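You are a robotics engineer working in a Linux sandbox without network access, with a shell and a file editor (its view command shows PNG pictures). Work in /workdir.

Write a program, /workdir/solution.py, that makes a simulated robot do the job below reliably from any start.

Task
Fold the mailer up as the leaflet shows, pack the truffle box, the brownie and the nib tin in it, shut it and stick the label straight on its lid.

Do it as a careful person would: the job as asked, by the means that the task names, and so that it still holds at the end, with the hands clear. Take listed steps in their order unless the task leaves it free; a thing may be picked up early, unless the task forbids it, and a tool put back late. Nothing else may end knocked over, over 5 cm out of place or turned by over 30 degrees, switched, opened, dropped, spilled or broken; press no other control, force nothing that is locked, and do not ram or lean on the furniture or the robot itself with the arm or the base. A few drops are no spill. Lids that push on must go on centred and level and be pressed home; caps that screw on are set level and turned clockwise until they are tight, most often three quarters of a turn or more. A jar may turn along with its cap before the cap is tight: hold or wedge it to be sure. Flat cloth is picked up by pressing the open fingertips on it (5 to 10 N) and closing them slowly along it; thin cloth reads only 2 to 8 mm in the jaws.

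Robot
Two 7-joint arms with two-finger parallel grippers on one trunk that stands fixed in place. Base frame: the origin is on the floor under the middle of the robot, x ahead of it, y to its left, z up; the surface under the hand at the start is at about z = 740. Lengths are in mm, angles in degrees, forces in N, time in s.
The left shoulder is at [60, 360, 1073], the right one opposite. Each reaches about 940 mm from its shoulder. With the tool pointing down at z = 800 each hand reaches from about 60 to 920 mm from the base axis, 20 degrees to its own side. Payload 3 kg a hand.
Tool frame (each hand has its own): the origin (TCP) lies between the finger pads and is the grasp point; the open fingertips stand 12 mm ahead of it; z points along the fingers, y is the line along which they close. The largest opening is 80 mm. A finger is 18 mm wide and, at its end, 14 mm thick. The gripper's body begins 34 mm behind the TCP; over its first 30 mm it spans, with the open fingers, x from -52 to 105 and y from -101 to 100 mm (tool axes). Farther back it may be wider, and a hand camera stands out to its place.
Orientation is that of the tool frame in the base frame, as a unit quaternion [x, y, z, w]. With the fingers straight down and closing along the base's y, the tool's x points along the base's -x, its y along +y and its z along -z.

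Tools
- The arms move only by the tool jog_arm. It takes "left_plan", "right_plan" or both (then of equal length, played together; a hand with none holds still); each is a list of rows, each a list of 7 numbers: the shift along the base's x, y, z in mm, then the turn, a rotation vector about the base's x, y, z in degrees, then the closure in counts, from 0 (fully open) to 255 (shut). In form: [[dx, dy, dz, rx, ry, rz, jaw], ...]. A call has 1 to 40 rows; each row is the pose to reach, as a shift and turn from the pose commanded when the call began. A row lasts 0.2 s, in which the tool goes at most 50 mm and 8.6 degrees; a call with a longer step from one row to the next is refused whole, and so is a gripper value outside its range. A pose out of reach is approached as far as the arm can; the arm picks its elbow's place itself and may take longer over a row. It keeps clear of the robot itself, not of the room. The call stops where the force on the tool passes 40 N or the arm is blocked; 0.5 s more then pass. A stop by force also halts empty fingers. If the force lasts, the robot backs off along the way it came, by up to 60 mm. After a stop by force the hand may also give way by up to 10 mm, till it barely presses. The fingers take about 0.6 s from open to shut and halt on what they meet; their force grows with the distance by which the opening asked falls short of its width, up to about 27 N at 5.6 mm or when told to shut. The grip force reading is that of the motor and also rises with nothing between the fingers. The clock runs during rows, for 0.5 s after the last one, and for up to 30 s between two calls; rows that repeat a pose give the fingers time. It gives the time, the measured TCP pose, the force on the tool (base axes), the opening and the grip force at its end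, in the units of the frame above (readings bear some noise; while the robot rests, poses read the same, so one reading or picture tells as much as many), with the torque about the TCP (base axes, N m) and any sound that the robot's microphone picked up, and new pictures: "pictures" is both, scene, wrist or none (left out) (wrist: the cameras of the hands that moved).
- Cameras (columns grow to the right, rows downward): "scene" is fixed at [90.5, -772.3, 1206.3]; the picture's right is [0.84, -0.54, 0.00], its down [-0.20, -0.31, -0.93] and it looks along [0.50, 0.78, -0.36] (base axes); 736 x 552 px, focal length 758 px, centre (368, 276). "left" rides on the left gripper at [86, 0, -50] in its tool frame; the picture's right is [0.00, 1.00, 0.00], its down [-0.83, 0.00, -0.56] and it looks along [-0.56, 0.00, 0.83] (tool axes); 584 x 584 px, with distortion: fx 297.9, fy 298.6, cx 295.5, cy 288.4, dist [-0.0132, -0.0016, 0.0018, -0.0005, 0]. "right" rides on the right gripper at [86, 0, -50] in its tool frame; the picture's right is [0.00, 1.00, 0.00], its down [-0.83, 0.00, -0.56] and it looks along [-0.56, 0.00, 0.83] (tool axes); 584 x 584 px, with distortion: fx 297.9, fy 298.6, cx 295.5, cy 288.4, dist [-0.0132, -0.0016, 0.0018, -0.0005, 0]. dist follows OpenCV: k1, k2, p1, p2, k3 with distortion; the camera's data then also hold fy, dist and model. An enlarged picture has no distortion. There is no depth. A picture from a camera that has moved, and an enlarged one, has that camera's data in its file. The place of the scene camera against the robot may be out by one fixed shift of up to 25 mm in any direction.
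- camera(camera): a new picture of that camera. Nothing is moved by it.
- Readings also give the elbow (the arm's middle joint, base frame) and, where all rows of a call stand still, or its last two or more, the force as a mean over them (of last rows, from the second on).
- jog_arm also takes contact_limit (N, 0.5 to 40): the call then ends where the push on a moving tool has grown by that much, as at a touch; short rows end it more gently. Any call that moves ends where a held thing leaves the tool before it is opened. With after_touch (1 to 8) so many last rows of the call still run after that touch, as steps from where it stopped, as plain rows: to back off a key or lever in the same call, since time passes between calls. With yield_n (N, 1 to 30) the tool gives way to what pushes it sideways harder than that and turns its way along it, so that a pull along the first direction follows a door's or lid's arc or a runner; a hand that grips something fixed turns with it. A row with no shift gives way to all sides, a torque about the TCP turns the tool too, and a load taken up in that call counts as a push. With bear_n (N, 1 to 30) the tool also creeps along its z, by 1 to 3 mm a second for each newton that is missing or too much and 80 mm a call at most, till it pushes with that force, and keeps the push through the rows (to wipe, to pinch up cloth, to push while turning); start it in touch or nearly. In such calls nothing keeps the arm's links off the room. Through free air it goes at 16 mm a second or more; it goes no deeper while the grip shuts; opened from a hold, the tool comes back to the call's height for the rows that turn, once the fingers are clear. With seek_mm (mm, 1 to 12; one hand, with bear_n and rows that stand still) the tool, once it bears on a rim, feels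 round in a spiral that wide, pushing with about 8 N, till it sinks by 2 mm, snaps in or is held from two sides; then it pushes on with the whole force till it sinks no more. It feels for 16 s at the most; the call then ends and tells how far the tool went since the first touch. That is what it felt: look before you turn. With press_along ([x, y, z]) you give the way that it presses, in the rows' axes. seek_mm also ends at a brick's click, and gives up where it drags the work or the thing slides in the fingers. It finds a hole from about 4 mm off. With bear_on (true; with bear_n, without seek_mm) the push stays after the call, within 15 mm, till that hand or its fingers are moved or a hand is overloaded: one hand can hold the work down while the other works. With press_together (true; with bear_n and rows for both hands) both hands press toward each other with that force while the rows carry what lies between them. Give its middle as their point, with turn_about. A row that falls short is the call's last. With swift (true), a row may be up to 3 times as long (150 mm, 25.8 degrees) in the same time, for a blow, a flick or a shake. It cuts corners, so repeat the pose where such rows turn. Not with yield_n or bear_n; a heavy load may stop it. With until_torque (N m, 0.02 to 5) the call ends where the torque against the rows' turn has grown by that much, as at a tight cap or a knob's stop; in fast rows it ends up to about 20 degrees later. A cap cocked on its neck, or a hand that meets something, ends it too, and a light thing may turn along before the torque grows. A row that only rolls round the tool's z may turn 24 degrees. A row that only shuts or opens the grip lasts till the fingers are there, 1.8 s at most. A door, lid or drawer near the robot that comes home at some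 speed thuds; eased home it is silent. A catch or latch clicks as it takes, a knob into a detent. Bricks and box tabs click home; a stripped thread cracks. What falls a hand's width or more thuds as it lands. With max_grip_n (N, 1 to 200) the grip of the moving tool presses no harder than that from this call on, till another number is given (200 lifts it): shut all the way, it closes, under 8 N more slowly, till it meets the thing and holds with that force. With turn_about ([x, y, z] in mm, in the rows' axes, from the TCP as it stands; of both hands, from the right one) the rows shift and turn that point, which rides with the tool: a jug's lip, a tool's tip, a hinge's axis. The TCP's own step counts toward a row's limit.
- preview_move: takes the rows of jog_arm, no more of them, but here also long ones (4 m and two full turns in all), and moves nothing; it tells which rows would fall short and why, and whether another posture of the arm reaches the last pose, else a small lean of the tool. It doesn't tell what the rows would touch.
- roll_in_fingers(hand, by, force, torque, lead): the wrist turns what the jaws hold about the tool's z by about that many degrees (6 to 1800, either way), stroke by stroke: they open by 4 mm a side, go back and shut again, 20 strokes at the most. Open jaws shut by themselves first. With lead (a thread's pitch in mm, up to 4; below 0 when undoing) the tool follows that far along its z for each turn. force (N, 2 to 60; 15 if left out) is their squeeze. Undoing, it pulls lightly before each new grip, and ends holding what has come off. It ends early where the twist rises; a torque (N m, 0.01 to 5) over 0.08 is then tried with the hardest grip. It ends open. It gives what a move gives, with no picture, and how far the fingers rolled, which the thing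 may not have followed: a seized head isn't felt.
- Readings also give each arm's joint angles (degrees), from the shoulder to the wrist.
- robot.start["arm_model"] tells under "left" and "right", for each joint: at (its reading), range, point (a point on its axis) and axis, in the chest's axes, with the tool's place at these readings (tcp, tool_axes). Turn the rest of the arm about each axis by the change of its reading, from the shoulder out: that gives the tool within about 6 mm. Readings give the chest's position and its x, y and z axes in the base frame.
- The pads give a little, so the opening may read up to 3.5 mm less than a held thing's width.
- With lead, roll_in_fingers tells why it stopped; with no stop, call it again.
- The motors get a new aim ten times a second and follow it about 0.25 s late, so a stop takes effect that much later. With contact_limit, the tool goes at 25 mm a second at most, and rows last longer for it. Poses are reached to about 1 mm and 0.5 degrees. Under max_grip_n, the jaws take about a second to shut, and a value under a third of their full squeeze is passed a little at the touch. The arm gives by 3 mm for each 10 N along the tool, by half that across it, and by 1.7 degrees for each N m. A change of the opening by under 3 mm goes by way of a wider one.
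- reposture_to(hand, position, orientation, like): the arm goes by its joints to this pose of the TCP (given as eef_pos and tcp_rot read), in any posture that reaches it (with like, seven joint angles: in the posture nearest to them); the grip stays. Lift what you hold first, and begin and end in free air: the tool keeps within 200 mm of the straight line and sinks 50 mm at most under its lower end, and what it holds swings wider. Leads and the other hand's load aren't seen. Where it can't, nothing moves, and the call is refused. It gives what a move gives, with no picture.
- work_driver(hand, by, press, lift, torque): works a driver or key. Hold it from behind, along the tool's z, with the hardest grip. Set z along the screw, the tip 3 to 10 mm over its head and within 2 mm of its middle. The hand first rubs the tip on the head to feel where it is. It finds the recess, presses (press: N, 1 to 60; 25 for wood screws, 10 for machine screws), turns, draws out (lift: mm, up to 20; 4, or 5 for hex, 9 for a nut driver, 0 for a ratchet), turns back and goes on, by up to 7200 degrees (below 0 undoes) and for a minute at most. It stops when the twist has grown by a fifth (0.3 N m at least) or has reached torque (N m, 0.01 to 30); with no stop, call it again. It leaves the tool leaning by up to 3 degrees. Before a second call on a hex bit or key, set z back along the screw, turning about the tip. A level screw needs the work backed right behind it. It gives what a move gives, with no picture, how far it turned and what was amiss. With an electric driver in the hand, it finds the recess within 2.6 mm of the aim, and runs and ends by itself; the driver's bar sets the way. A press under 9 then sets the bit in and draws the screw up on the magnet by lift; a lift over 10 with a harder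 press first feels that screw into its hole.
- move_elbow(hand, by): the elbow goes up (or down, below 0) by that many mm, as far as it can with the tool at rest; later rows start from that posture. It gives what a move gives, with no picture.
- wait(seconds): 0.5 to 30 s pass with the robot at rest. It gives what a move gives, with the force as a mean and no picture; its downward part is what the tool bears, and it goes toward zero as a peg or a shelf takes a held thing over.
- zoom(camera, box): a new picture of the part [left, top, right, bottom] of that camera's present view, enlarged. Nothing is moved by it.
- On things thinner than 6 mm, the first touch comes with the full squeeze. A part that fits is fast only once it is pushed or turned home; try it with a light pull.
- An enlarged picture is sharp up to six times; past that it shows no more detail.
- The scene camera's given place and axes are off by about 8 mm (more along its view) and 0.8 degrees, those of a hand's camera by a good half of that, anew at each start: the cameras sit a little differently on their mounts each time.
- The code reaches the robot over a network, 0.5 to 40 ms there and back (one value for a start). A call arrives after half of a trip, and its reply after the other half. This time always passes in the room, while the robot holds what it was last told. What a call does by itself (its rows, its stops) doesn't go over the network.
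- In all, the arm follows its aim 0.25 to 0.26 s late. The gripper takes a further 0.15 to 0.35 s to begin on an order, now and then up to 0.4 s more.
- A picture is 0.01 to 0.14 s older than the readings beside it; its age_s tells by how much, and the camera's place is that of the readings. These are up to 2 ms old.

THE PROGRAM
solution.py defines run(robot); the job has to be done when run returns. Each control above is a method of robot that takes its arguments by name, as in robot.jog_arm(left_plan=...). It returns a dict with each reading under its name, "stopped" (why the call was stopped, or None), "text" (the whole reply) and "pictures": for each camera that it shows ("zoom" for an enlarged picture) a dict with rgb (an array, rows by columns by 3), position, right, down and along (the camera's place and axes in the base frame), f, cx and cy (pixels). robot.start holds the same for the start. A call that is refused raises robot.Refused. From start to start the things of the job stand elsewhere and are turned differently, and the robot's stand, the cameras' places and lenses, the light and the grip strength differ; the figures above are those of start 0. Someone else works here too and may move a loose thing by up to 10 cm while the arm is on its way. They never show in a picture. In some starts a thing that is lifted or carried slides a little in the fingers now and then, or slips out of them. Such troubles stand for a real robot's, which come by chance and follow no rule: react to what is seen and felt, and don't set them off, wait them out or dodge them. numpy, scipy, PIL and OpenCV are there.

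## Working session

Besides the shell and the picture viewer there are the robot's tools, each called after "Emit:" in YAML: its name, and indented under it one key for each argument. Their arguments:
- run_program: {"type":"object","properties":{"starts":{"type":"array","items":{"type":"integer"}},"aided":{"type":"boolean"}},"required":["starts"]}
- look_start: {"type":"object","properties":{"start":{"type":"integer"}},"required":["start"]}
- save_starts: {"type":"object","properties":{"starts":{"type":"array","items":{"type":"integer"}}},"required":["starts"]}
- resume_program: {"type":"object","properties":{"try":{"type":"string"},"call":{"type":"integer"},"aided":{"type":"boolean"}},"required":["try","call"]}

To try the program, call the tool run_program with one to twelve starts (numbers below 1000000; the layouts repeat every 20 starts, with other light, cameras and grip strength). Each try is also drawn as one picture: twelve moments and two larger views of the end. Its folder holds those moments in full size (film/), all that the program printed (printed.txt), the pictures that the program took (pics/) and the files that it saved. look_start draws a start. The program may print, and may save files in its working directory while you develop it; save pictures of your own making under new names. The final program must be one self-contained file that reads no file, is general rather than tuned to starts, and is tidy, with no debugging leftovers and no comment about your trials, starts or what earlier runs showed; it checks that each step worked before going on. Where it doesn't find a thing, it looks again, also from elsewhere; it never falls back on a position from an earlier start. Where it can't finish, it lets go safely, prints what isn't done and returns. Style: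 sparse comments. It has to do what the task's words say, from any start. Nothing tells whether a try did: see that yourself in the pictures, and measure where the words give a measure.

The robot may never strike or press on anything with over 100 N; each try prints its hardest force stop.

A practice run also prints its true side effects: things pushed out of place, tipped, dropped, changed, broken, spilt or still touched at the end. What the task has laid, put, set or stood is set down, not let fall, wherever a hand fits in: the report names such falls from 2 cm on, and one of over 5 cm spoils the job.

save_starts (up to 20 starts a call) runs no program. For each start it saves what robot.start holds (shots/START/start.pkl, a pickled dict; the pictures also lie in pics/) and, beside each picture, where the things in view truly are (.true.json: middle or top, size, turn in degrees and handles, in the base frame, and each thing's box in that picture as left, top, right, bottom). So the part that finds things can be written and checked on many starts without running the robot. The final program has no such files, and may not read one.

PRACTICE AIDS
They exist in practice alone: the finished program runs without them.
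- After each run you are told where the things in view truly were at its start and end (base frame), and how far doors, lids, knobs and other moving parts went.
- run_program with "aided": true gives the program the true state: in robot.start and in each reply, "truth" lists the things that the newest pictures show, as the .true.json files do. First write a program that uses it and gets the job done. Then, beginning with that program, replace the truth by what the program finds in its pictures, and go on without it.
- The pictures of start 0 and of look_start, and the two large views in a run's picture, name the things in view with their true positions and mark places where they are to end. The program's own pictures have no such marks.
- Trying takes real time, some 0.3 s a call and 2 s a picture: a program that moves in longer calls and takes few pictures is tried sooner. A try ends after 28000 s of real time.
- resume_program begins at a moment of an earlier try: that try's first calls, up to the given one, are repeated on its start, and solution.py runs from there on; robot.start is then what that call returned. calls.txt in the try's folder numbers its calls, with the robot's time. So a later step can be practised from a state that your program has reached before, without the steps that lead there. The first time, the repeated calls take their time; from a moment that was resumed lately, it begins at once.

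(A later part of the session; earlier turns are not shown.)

View /tmp/m.png

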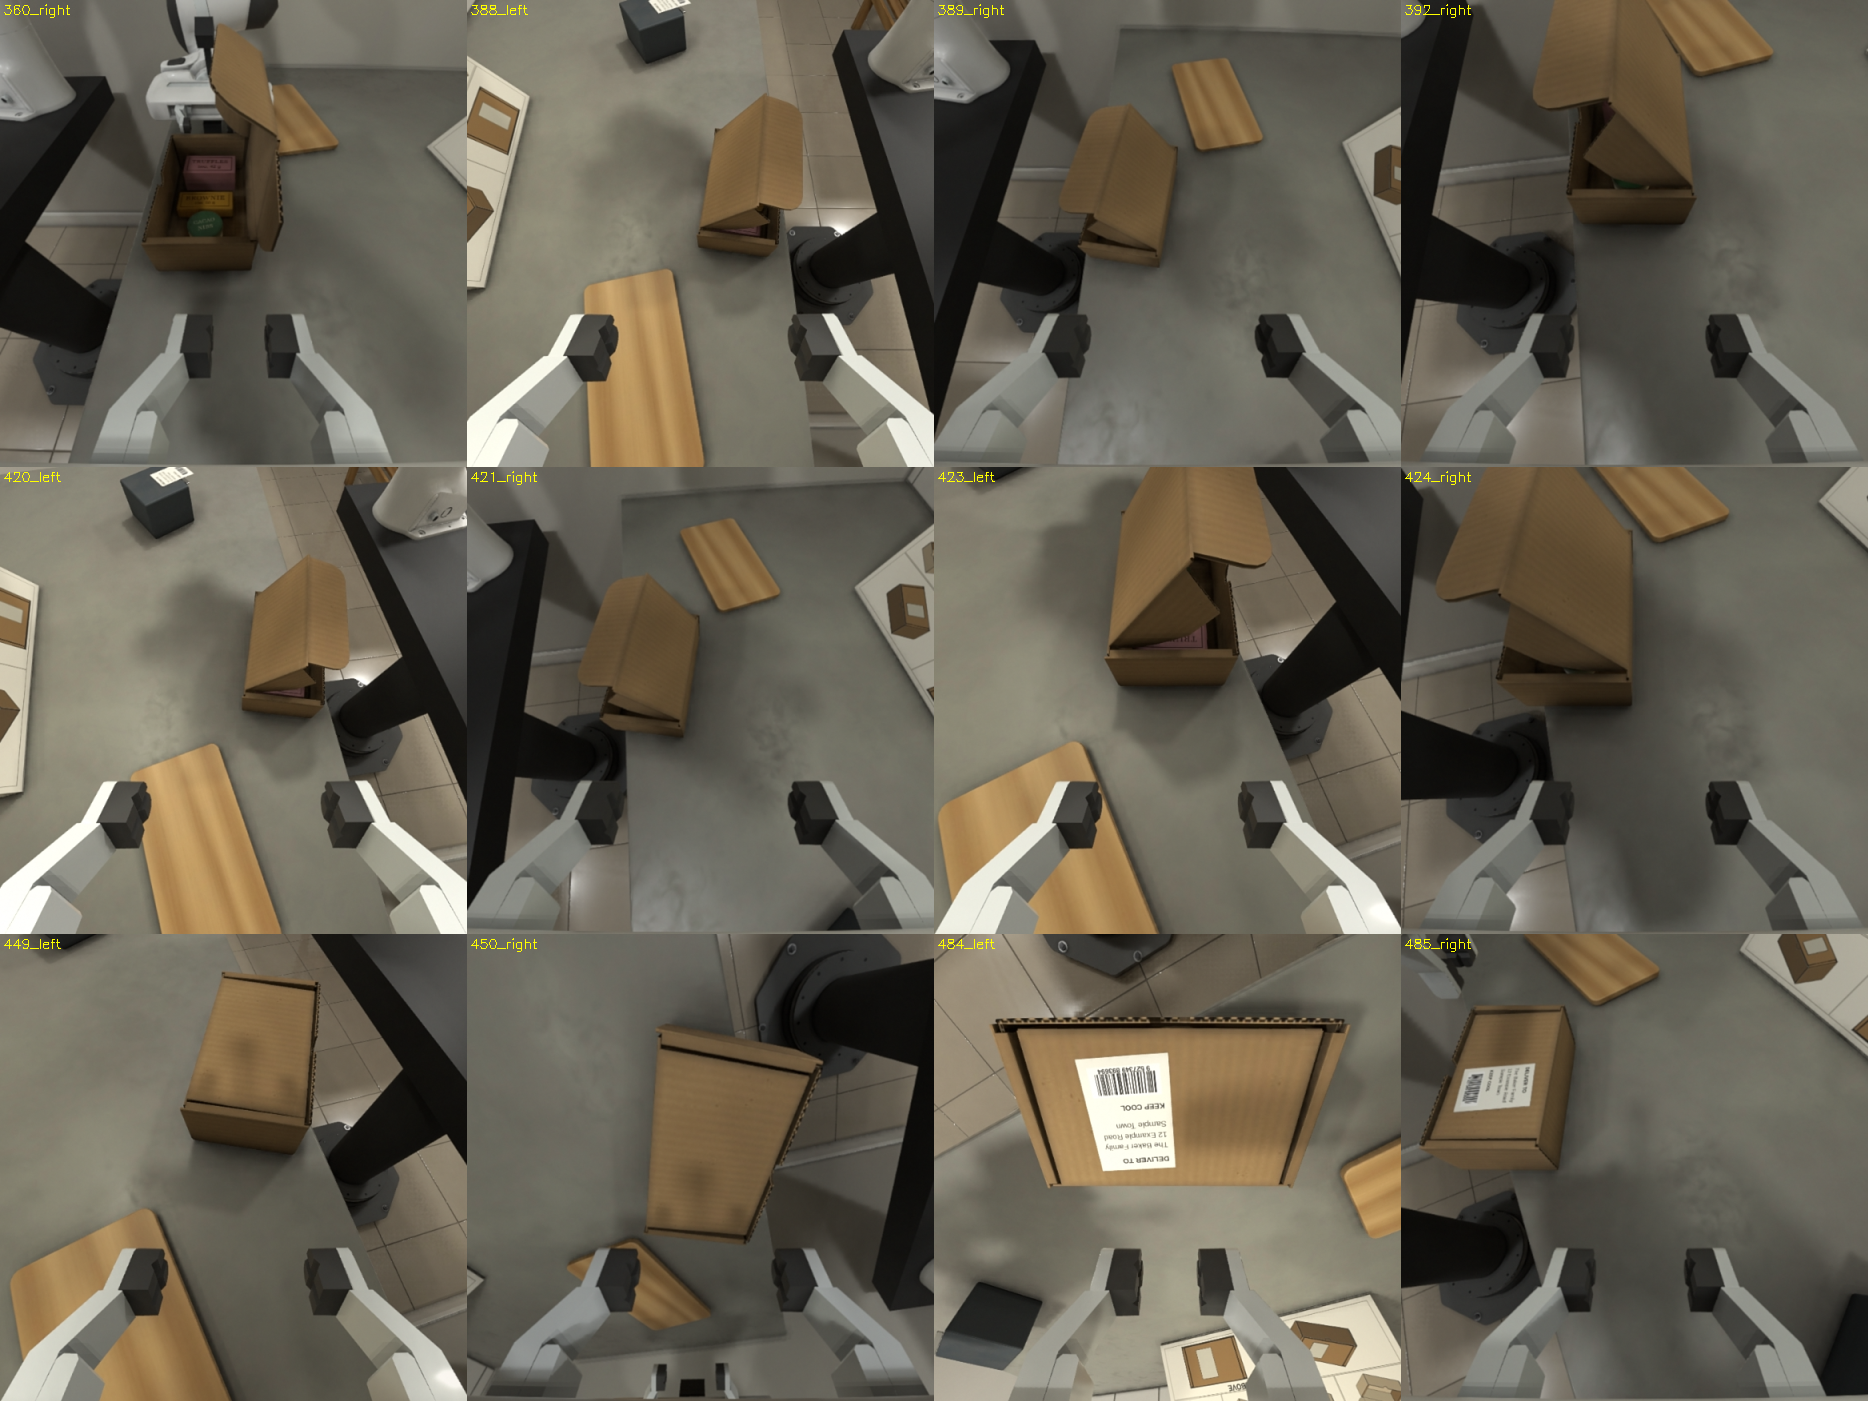

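```bash
cd /workdir; cat src/c_arms.py; cat mk; cat src/z_debug.py
```

```text
# ---------------------------------------------------------------- moving

SHOULDER = {h: vec(60, 360 * s, 1073) for h, s in SIDE.items()}
FOLDED, STRETCHED = 290, 680


def split(R, hand):
    """A tool's lean (a rotation vector) and its roll, the roll within that wrist's range."""
    axis = np.cross(-UP, R[:, 2])
    size = np.linalg.norm(axis)
    lean = axis / max(size, 1e-9) * np.degrees(np.arctan2(size, -R[2, 2]))
    Q, s = rotmat(lean).T @ R @ DOWN, SIDE[hand]
    return np.r_[lean, s * (wrap(s * np.degrees(np.arctan2(Q[1, 0], Q[0, 0])) + 65) - 65)]


def join(angles):
    return rotmat(angles[:3]) @ rz(angles[3]) @ DOWN


def sideways(hand, lean, camera_out=False):
    """Jaws closing along the box's depth, the hand leaning to its own side."""
    s = SIDE[hand]
    return rx(-lean * s) @ rz((-90 if camera_out else 90) * s) @ DOWN


def stretch(hand, p, axis):
    """How far the wrist is from the shoulder with the tool at p pointing along axis, the elbow up."""
    wrist = p - 207 * axis - SHOULDER[hand]
    forearm = 325 * UP - wrist
    forearm -= (forearm * axis).sum(-1, keepdims=True) * axis
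    return np.linalg.norm(wrist + 88 * forearm / np.linalg.norm(forearm, axis=-1, keepdims=True), axis=-1)


def at_ease(hand, p, R):
    """The pose, moved ahead as far as is needed to keep the arm from folding up."""
    while stretch(hand, p, R[:, 2]) < FOLDED:
        p = p + vec(5, 0, 0)
    return p, R


def tip_at(p, R):
    return p - TIP * R[:, 2]


def tip_corners(R, width=0.):
    return np.array([R @ vec(x, y * (width / 2 + 14), TIP) for x in (-8.8, 8.8) for y in (-1, 1)])


def over_table(p, R, width, gap):
    return vec(p[0], p[1], TABLE + gap - tip_corners(R, width)[:, 2].min())


class Arms:
    """Turns ways of (position, orientation, opening, step) into rows; None keeps a value."""

    def __init__(self, robot):
        self.robot, self.readings = robot, robot.start
        self.aim = {h: self.pose(h) for h in SIDE}
        self.opening = {h: 80. for h in SIDE}
        self.trust = {h: 1 for h in SIDE}
        self.mounts = {h: np.zeros(6) for h in SIDE}
        self.curves, self.pressing, self.load, self.clicks, self.wall = {}, {}, {}, 0, 550

    def pose(self, hand):
        return vec(*self.readings[hand + '_eef_pos']), Rotation.from_quat(self.readings[hand + '_tcp_rot']).as_matrix()

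    def force(self, hand):
        return vec(*self.readings[hand + '_contact_force'])

    def width(self, hand):
        return self.readings[hand + '_grip_width']

    def sync(self, hand):
        self.aim[hand] = self.pose(hand)[0], self.aim[hand][1]

    def call(self, name, **arguments):
        try:
            reply = getattr(self.robot, name)(**arguments)
        except self.robot.Refused as refusal:
            raise Failed(f'a call was refused ({refusal})') from refusal
        if 'left_eef_pos' in reply:
            self.readings = reply
        self.clicks += sum(line.count('click') for line in reply['text'].split('\n') if 'heard' in line)
        return reply

    def view(self, hand):
        self.unwind(hand)
        picture = self.call('camera', camera=hand)['pictures'][hand]
        if hand not in self.curves:
            self.curves[hand] = white_balance(picture)
        return View(picture, hand, self.readings, self.mounts[hand], self.curves[hand])

    def rows(self, hand, way, step=40., turn=7.):
        (p0, R0), w0, out = self.aim[hand], self.opening[hand], []
        for point in way:
            p, R, w, pace = (old if new is None else new for new, old in zip((*point, None, None, None), (p0, R0, w0, step)))
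            begin = split(R0, hand)
            change = split(R, hand) - begin
            n = max(1, int(np.ceil(max(np.linalg.norm(p - p0) / pace, np.linalg.norm(change) * 1.15 / turn) - 1e-6)))
            out += [(p0 + (p - p0) * k / n, join(begin + change * k / n), w) for k in range(1, n + 1)]
            p0, R0, w0 = p, R, w
        return out

    def go(self, hand, *way, **options):
        return self.both({hand: way}, **options)

    def both(self, ways, step=40., turn=7., rest=0, **options):
        paths = {h: self.rows(h, way, step, turn) for h, way in ways.items()}
        return self.play({h: rows + rows[-1:] * rest for h, rows in paths.items()}, **options)

    def play(self, paths, retries=2, **options):
        """Gives False where a pressing or touching move was stopped; any other stop is a failure."""
        n = max(map(len, paths.values()))
        paths = {h: rows + rows[-1:] * (n - len(rows)) for h, rows in paths.items()}
        feeling = 'bear_n' in options or 'contact_limit' in options
        for first in range(0, n, 40):
            plans = {}
            for h, rows in paths.items():
                p0, R0 = self.aim[h]
                self.pressing.pop(h, None)
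                plans[h + '_plan'] = [[*map(float, p - p0), *map(float, rotvec(R @ R0.T)), round(255 * (1 - w / 80))]
                                      for p, R, w in rows[first:first + 40]]
            stop = self.call('jog_arm', **plans, **options)['stopped']
            for h, rows in paths.items():
                p, R, self.opening[h] = rows[min(first + 39, n - 1)]
                if stop:
                    self.aim[h], self.trust[h] = self.pose(h), 1
                else:
                    self.arrive(h, p, R, 'bear_n' in options)
            self.check_loads()
            if not stop:
                continue
            holder = any(f'({h} hand)' in stop for h in self.pressing)
            for h in self.pressing:
                self.arrive(h, None, self.aim[h][1], True)
            if retries and (holder and not feeling or not re.search('force|blocked|contact|touch', stop)):
                for h, push in list(self.pressing.items()):
                    self.press(h, *push)
                row = re.search(r'row (\d+)', stop)
                k = min(first + (int(row[1]) - 1 if row else 0), n - 1)
                remainder = {h: self.rows(h, [rows[k]]) + rows[k + 1:] for h, rows in paths.items()}
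                return self.play(remainder, retries - 1, **options)
            if feeling and 'blocked' not in stop:
                return False
            raise Failed(stop)
        for h in paths:
            if not feeling and self.slouching(h):
                self.call('move_elbow', hand=h, by=120)
        return True

    def take(self, hand, name, least):
        """From now on the hand should hold this, and so be open by the least width or more."""
        if self.width(hand) < least:
            raise Failed(f'the {name} was missed')
        self.load[hand] = name, least, self.aim[hand]

    def check_loads(self):
        for hand, (name, least, _) in list(self.load.items()):
            if self.width(hand) < least:
                del self.load[hand]
                raise Failed(f'the {name} slipped out of the fingers')

    def slouching(self, hand):
        """Whether the elbow could be higher and hangs out towards the room or has swung well away from upright."""
        _, pitch, swing = self.readings[hand + '_joint angles'][:3]
        out = SIDE[hand] * self.readings[hand + '_elbow'][1] > (self.wall - 135 if hand == 'left' else 540)
        gain = 325 * (cos(pitch * cos(swing)) - cos(pitch))
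        return gain > 3.5 and (out or abs(swing) > 20 and self.pose(hand)[0][2] > TABLE + 80)

    def wound_up(self, hand):
        """Whether the upper arm has turned round into its mirror posture, close to the joints' limits."""
        return abs(self.readings[hand + '_joint angles'][2]) > 90

    def unwind(self, hand):
        """An upright upper arm lets its first and third joints drift apart; in free air they are turned back."""
        turn, pitch, swing, *rest = self.readings[hand + '_joint angles']
        p, sway = self.pose(hand)[0], 9 * abs(pitch) * (1 - cos(swing / 2))
        if abs(swing) < 35 or hand in self.load or sway > np.interp(p[2] - TABLE, [60, 90, 270, 285], [0, 16, 22, 130]):
            return
        with tolerated(f'unwind the {hand} arm'):
            self.call('reposture_to', hand=hand, position=list(p), orientation=list(self.readings[hand + '_tcp_rot']),
                      like=[wrap(turn + swing), pitch * cos(swing), 0, *rest])
            self.aim[hand], self.trust[hand] = self.pose(hand), 1

    def arrive(self, hand, p, R, borne):
        """Keeps track of the pose that the robot holds as its aim, from which the next rows count."""
        (q, Q), force = self.pose(hand), self.force(hand)
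        if borne:
            self.aim[hand], self.trust[hand] = (q - .42 * force[2] * (force[2] > 2) * UP, R), 0
            return
        self.aim[hand], gap = (p, R), np.linalg.norm(q - p)
        pinching = self.opening[hand] < 2 and 1 < self.width(hand) < 12
        if gap > 9 or np.linalg.norm(rotvec(Q @ R.T)) > 5:
            if np.linalg.norm(force) < 4:
                self.aim[hand], self.trust[hand] = (q, Q), 1
            if gap > 25:
                raise Failed(f'the {hand} hand fell short')
        elif np.linalg.norm(force) < 2.5 and self.trust[hand] < 4 and q[2] > TABLE + 50 and not pinching:
            self.trust[hand] += 1
            self.aim[hand] = p + (q - p) / self.trust[hand], R

    def shift(self, hand, by, width=None, **options):
        return self.go(hand, (self.aim[hand][0] + by, None, width), **options)

    def skim(self, hand, p, R, width):
        """Comes down to a pose whose fingertips are just off the table."""
        self.go(hand, (p + 30 * UP, R, width), (p + 2.5 * UP, None, None, 15))
        for _ in range(3):
            error = p[2] - self.pose(hand)[0][2]
            if self.force(hand)[2] > 2.5:
                return self.shift(hand, (.3 + .3 * self.force(hand)[2]) * UP)
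            if abs(error) > .3:
                self.shift(hand, error * UP, rest=1)

    def bear(self, hand, force, rows, along=-UP, **options):
        return self.go(hand, (None,), rest=rows - 1, bear_n=force, press_along=list(map(float, along)), **options)

    def feel(self, hand, along, reach):
        """Creeps on until something is met; gives whether that happened within reach."""
        start = self.pose(hand)[0]
        for rows in (6, 3, 3, 3, 3, 3):
            if not self.bear(hand, 5, rows, along) or (self.pose(hand)[0] - start) @ along > reach:
                return False
            if self.force(hand) @ along < -3.3:
                return True
        return False

    def press(self, hand, force, along=-UP):
        lowest = self.pose(hand)[0][2] - 13
        for _ in range(3):
            self.bear(hand, 4.5, 5)
            if self.pose(hand)[0][2] < lowest:
                raise Failed(f'the {hand} hand finds nothing to press on')
            if (force < 14 or self.bear(hand, 11, 2, along)) and self.bear(hand, force, 4, along):
                break
        self.pressing[hand] = force, along

    def hold_down(self, hand, p, R, width=80., pull=0., approach=40 * UP):
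        """Pins the card to the table, pulling a little against the push that is to come."""
        q = over_table(p, R, width, 3)
        self.go(hand, (q + approach, R, width), (q + 4 * UP, None, None, 20))
        self.press(hand, 19.5 + 2 * np.linalg.norm(pull), pull - UP)

    def holding(self, hand):
        return hand in self.pressing and self.force(hand)[2] > 12

    def let_go(self, hand, up=50):
        self.go(hand, (self.pose(hand)[0] + up * UP,), step=25, rest=1)
#!/bin/bash
# ./mk final | ./mk 'dict(stop=2)' [state.pkl ...]
cd /workdir/src; cat a_base.py b_vision.py c_arms.py d_room.py e_fold.py f_pack.py g_main.py > ../solution.py
[ "$1" = final ] && exit
cat z_debug.py >> ../solution.py; echo "OPT = ${1:-dict()}" >> ../solution.py; shift
python3 - "$@" >> ../solution.py <<'P'
import sys,base64
print('import base64\nRESUME = [pickle.loads(base64.b64decode(s)) for s in', [base64.b64encode(open('/workdir/'+f,'rb').read()) for f in sys.argv[1:]], ']')
P


import sys, pickle, builtins, time
np.set_printoptions(precision=1, suppress=True, linewidth=220)
_log = open('log.txt', 'w'); _said = {}; _truth = {}; _n = [0]
def print(*a): builtins.print(*a, file=_log, flush=True)
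NAMES = {'front': 'front wall', 'back': 'back wall', 'lid': 'lid', 'tuck': 'tuck flap', **{f'{s} {a}': f'{s} {c}' for s in SIDE for a, c in (('front ear', 'front ear'), ('back ear', 'back ear'), ('wing', 'lid wing'), ('outer', 'outer wall'), ('top', 'wall top'), ('inner', 'inner wall'))}}
def _short(k): return ''.join(w[0] for w in k.split()[:-1]) + k.split()[-1][:3].title()
def _where():
    f = sys._getframe(2)
    while f.f_code.co_name in ('call', '_call', 'play', 'both', 'go', 'bear', 'press', 'shift', 'skim', 'feel', 'hold_down', 'let_go', 'view', '<listcomp>', '_look', 'look', 'look_again', 'seen', '_fit', '_view', 'unwind'): f = f.f_back
    return f'{f.f_code.co_name}+{f.f_lineno - f.f_code.co_firstlineno}'
def _take(r):
    for t in r.get('truth') or (): _truth[t['name']] = t
_call0 = Arms.call
def _call(b, name, **k):
    r0 = b.readings; r = _call0(b, name, **k); _n[0] += 1; _take(r)
    if name == 'camera': return r
    if name in ('move_elbow', 'reposture_to'): h = k['hand']; print('   elbow', h, np.int32(r0[h + '_joint angles'][:3]), np.int32(r[h + '_joint angles']), np.int32(r[h + '_elbow']), 'tcp', vec(*r[h + '_eef_pos']) - r0[h + '_eef_pos'], f"{r['clock'] - r0['clock']:.1f}s", '!!WOUND' * int(b.wound_up(h)))
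    if b.readings['left_elbow'][1] > b.wall - 115: print('   !!ELBOW', np.int32(b.readings['left_elbow']), b.wall)
    t = f"[{_n[0]}] {_where()}" + ('' if name == 'jog_arm' else ' ' + name)
    for h in SIDE:
        f = b.force(h)
        if h + '_plan' not in k and h in b.pressing: t += f" ({h[0]}{f.round().astype(int)})"
        if h + '_plan' in k: t += f" {h[0]}" + (f"F={f.round().astype(int)}" if np.linalg.norm(f) > 2.5 else '') + (f" w={b.width(h):.1f}" if k[h + '_plan'][-1][6] > 160 and b.width(h) > .5 and abs(b.width(h) - 80 * (1 - k[h + '_plan'][-1][6] / 255)) > .6 else '')
    for key, n in NAMES.items():
        a = _truth.get('mailer ' + n, {}).get('now')
        if a is not None and abs(a - _said.get(key, 0)) > 2.9: t += f' {_short(key)}={a:.0f}'; _said[key] = a
    for n in ('mailer', 'small beech board', 'label feeder', 'mailer leaflet', 'brownie', 'truffle box', 'nib tin', 'label'):
        m = _truth.get(n)
        if m:
            p = vec(*m['centre'], wrap(m['yaw'] + 90), m['tilt'])
            if n in _said and np.abs(p - _said[n]).max() > 2.5: t += f" {n.split()[-1][:5]}{p.astype(int)}"; _said[n] = p
            _said.setdefault(n, p)
    t += ''.join(' ~' + l for l in r['text'].split('\n') if 'heard' in l) + ''.join(' !!LEAN ' + l for l in r['text'].split('\n') if 'leant' in l)
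    if r.get('stopped'): t += ' !!STOP ' + r['stopped'][:110] + ''.join(f" {b.pose(h)[0].round()} {np.round(b.readings[h + '_joint angles'])}" for h in SIDE if h + '_plan' in k)
    print(re.sub(r'\[ +', '[', re.sub(' +', ' ', t))); return r
Arms.call = _call
_arrive0 = Arms.arrive
def _arrive(b, h, p, R, borne):
    q, Q = b.pose(h)
    if not borne and (np.linalg.norm(q - p) > 9 or np.linalg.norm(rotvec(Q @ R.T)) > 4) and np.linalg.norm(b.force(h)) < 12: print('  !!SHORT', h, p.round(), (q - p).round(), rotvec(Q @ R.T).round(), np.round(b.readings[h + '_joint angles']), [l for l in b.readings['text'].split('\n') if ':' not in l[:24] or 'row' in l])
    _arrive0(b, h, p, R, borne)
Arms.arrive = _arrive
_view0 = Arms.view; _views = []
def _view(b, h):
    v = _view0(b, h); _views.append(v); v.n = _n[0]; return v
Arms.view = _view
_fit0 = Thing.fit
def _fit(t, views, *a):
    before = t.state.copy(), t.slack.copy(); r = _fit0(t, views, *a)
    m = _truth.get({'board': 'small beech board', 'leaflet': 'x'}.get(t.name, t.name)); s = f'   fit {t.name} {_where()} {r[0]:.2f}/{r[1]} {t.state[:3].round()}'
    if m:
        e = t.state[:3] - vec(*m['centre'][:2], m['yaw'] + 90); e[2] = wrap(e[2], 360 if t.name == 'mailer' else 180) * (t.name != 'nib tin'); s += f' err{e}' + ' !!ERR' * int(np.abs(e).max() > 3.2)
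        if t.slack[3]: s += f" z{t['z'] + TABLE - m['foot_top_z'][0]:.1f} tilt{t['tilt']:.0f}/{m['tilt']}"
    for key, n in NAMES.items() if t.name == 'mailer' else ():
        a = _truth.get('mailer ' + n, {}).get('now')
        if a is not None and (abs(a - t[key]) > 4 or t.slack[t.index[key]] >= 10): s += f' {_short(key)}={t[key]:.0f}/{a:.0f}'
    print(re.sub(r'\[ +', '[', re.sub(' +', ' ', s)))
    for v in views[-2:] if len(views) < 3 else ():
        im = np.uint8(np.clip(v.rgb[..., ::-1], 0, 255)).copy(); im[v.free == 0] //= 2; k = v.draw(t.solids()); im[cv2.dilate(k, np.ones((3, 3))) > k] = 0, 255, 0
        cv2.imwrite(f'o{v.n:03d}_{v.hand[0]}_{t.name[:3]}.jpg', im)
    pickle.dump(dict(name=t.name, before=before, after=t.state, truth=_truth, views=[{**{k: x for k, x in v.__dict__.items() if k != 'tones'}, 'rgb': cv2.imencode('.png', np.uint8(np.clip(v.rgb, 0, 255)))[1], 'free': cv2.imencode('.png', v.free)[1]} for v in views]), open(f'f{_n[0]:03d}_{t.name[:3]}.pkl', 'wb')) if len(views) < 3 or t.name == 'mailer' else 0
    return r
Thing.fit = _fit
_best0 = Job.best_place
def _best(b, tools, fav, shun=()):
    F = _best0(b, tools, fav, shun); pose = vec(*F.origin[:2], F.yaw)[None]; g = b.room(not shun); r = [stretch(h, F(*p), F.R @ R[:, 2]) for h, p, R in tools]
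    print('   place', pose[0].round().astype(int), 'edge', round(b.edge), 'wall', b.wall, 'card', int(g(b.footprint(), pose)[0]), 'hand', min((int(g(HAND_POINTS @ R.T + vec(*p), pose)[0]), i) for i, (h, p, R) in enumerate(tools)), 'reach', int(min(r)), int(max(r)), *(['shun', min(int(np.linalg.norm(F(u, v, 0)[:2] - s) - l) for u, v, s, l in shun)] if shun else [])); return F
Job.best_place = _best
_dt0 = drag_tools
def drag_tools(b, poses):
    t = _dt0(b, poses); g = b.room()
    print('   place drag', poses[0].round(), poses[-1].round(), *((h[0], p[:2], round(split(Frame(*poses[12]).R @ R, h)[3]), int(g(HAND_POINTS @ R.T + p + 15 * UP, poses).min())) for h, (p, R) in t.items())); return t
_sd0 = set_down
def set_down(b, thing):
    if OPT.get('astray') and b.wall > 575 and thing.name in PUSHES: keep = BERTHS[thing.name]; BERTHS[thing.name] = (-22, -22, 32, 0) if thing.name == 'brownie' else (20, 20, 42, 0); _sd0(b, thing); BERTHS[thing.name] = keep
    else: _sd0(b, thing)
_fr0 = finger_room
def finger_room(b, thing):
    r = _fr0(b, thing)
    if thing.name != 'nib tin': print('   room', thing.name, round(r))
    return -1 if OPT.get('astray') and thing.name == ('brownie' if b.wall < 575 else 'truffle box') and _said.setdefault('moved', _n[0]) == _n[0] else r
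def run(robot):
    b = Job(robot); _take(robot.start); todo = []
    def logged(what, stage):
        def go():
            print(f"=== {what} call {_n[0]} t={b.readings['clock']:.0f}")
            pickle.dump({k: v for k, v in b.__dict__.items() if k not in ('robot', 'readings', 'box', 'leaflet', 'board', 'label', 'feeder', 'goods')} | {'things': [(t.state, t.slack) for t in (b.box, b.leaflet, b.board, b.label, b.feeder, *b.goods)], 'order': 1, 'clock': b.readings['clock'], 'what': what, 'n': _n[0]}, open(f's{_n[0]:03d}.pkl', 'wb'))
            return stage()
        return what, go
    todo = [logged(*s) for s in stages(b)][:OPT.get('stop', 99)]
    for d in RESUME:
        if abs(d['clock'] - robot.start['clock']) < 40 and np.linalg.norm(d['aim']['left'][0] - robot.start['left_eef_pos']) < 15:
            if not d.pop('order', 0): d['things'][5:7] = d['things'][6], d['things'][5]; d['what'] = d['what'].replace('brownie', 'truffle box')
            for t, (s, k) in zip((b.box, b.leaflet, b.board, b.label, b.feeder, *b.goods), d.pop('things')): t.state, t.slack = s, k
            todo = todo[[w for w, _ in todo].index(d['what']):]; _n[0] = d['n']; b.__dict__.update(d); break
    try: work(b, todo)
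    finally:
        M = _truth.get('mailer')
        if M:
            F = Frame(*M['centre'][:2], M['yaw'] + 90)
            print('END', f"t={b.readings['clock']:.0f}", *(f"{n[:3]}{F.local(vec(*_truth[n]['centre'])).round().astype(int)}{wrap(_truth[n]['yaw'] - M['yaw'], 180):.0f}" for n in ('brownie', 'truffle box', 'nib tin', 'label') if n in _truth), *(f"{_short(k)}={_truth['mailer ' + NAMES[k]]['now']:.0f}" for k in ('lid', 'tuck', 'left inner', 'right inner') if 'mailer ' + NAMES[k] in _truth))
```

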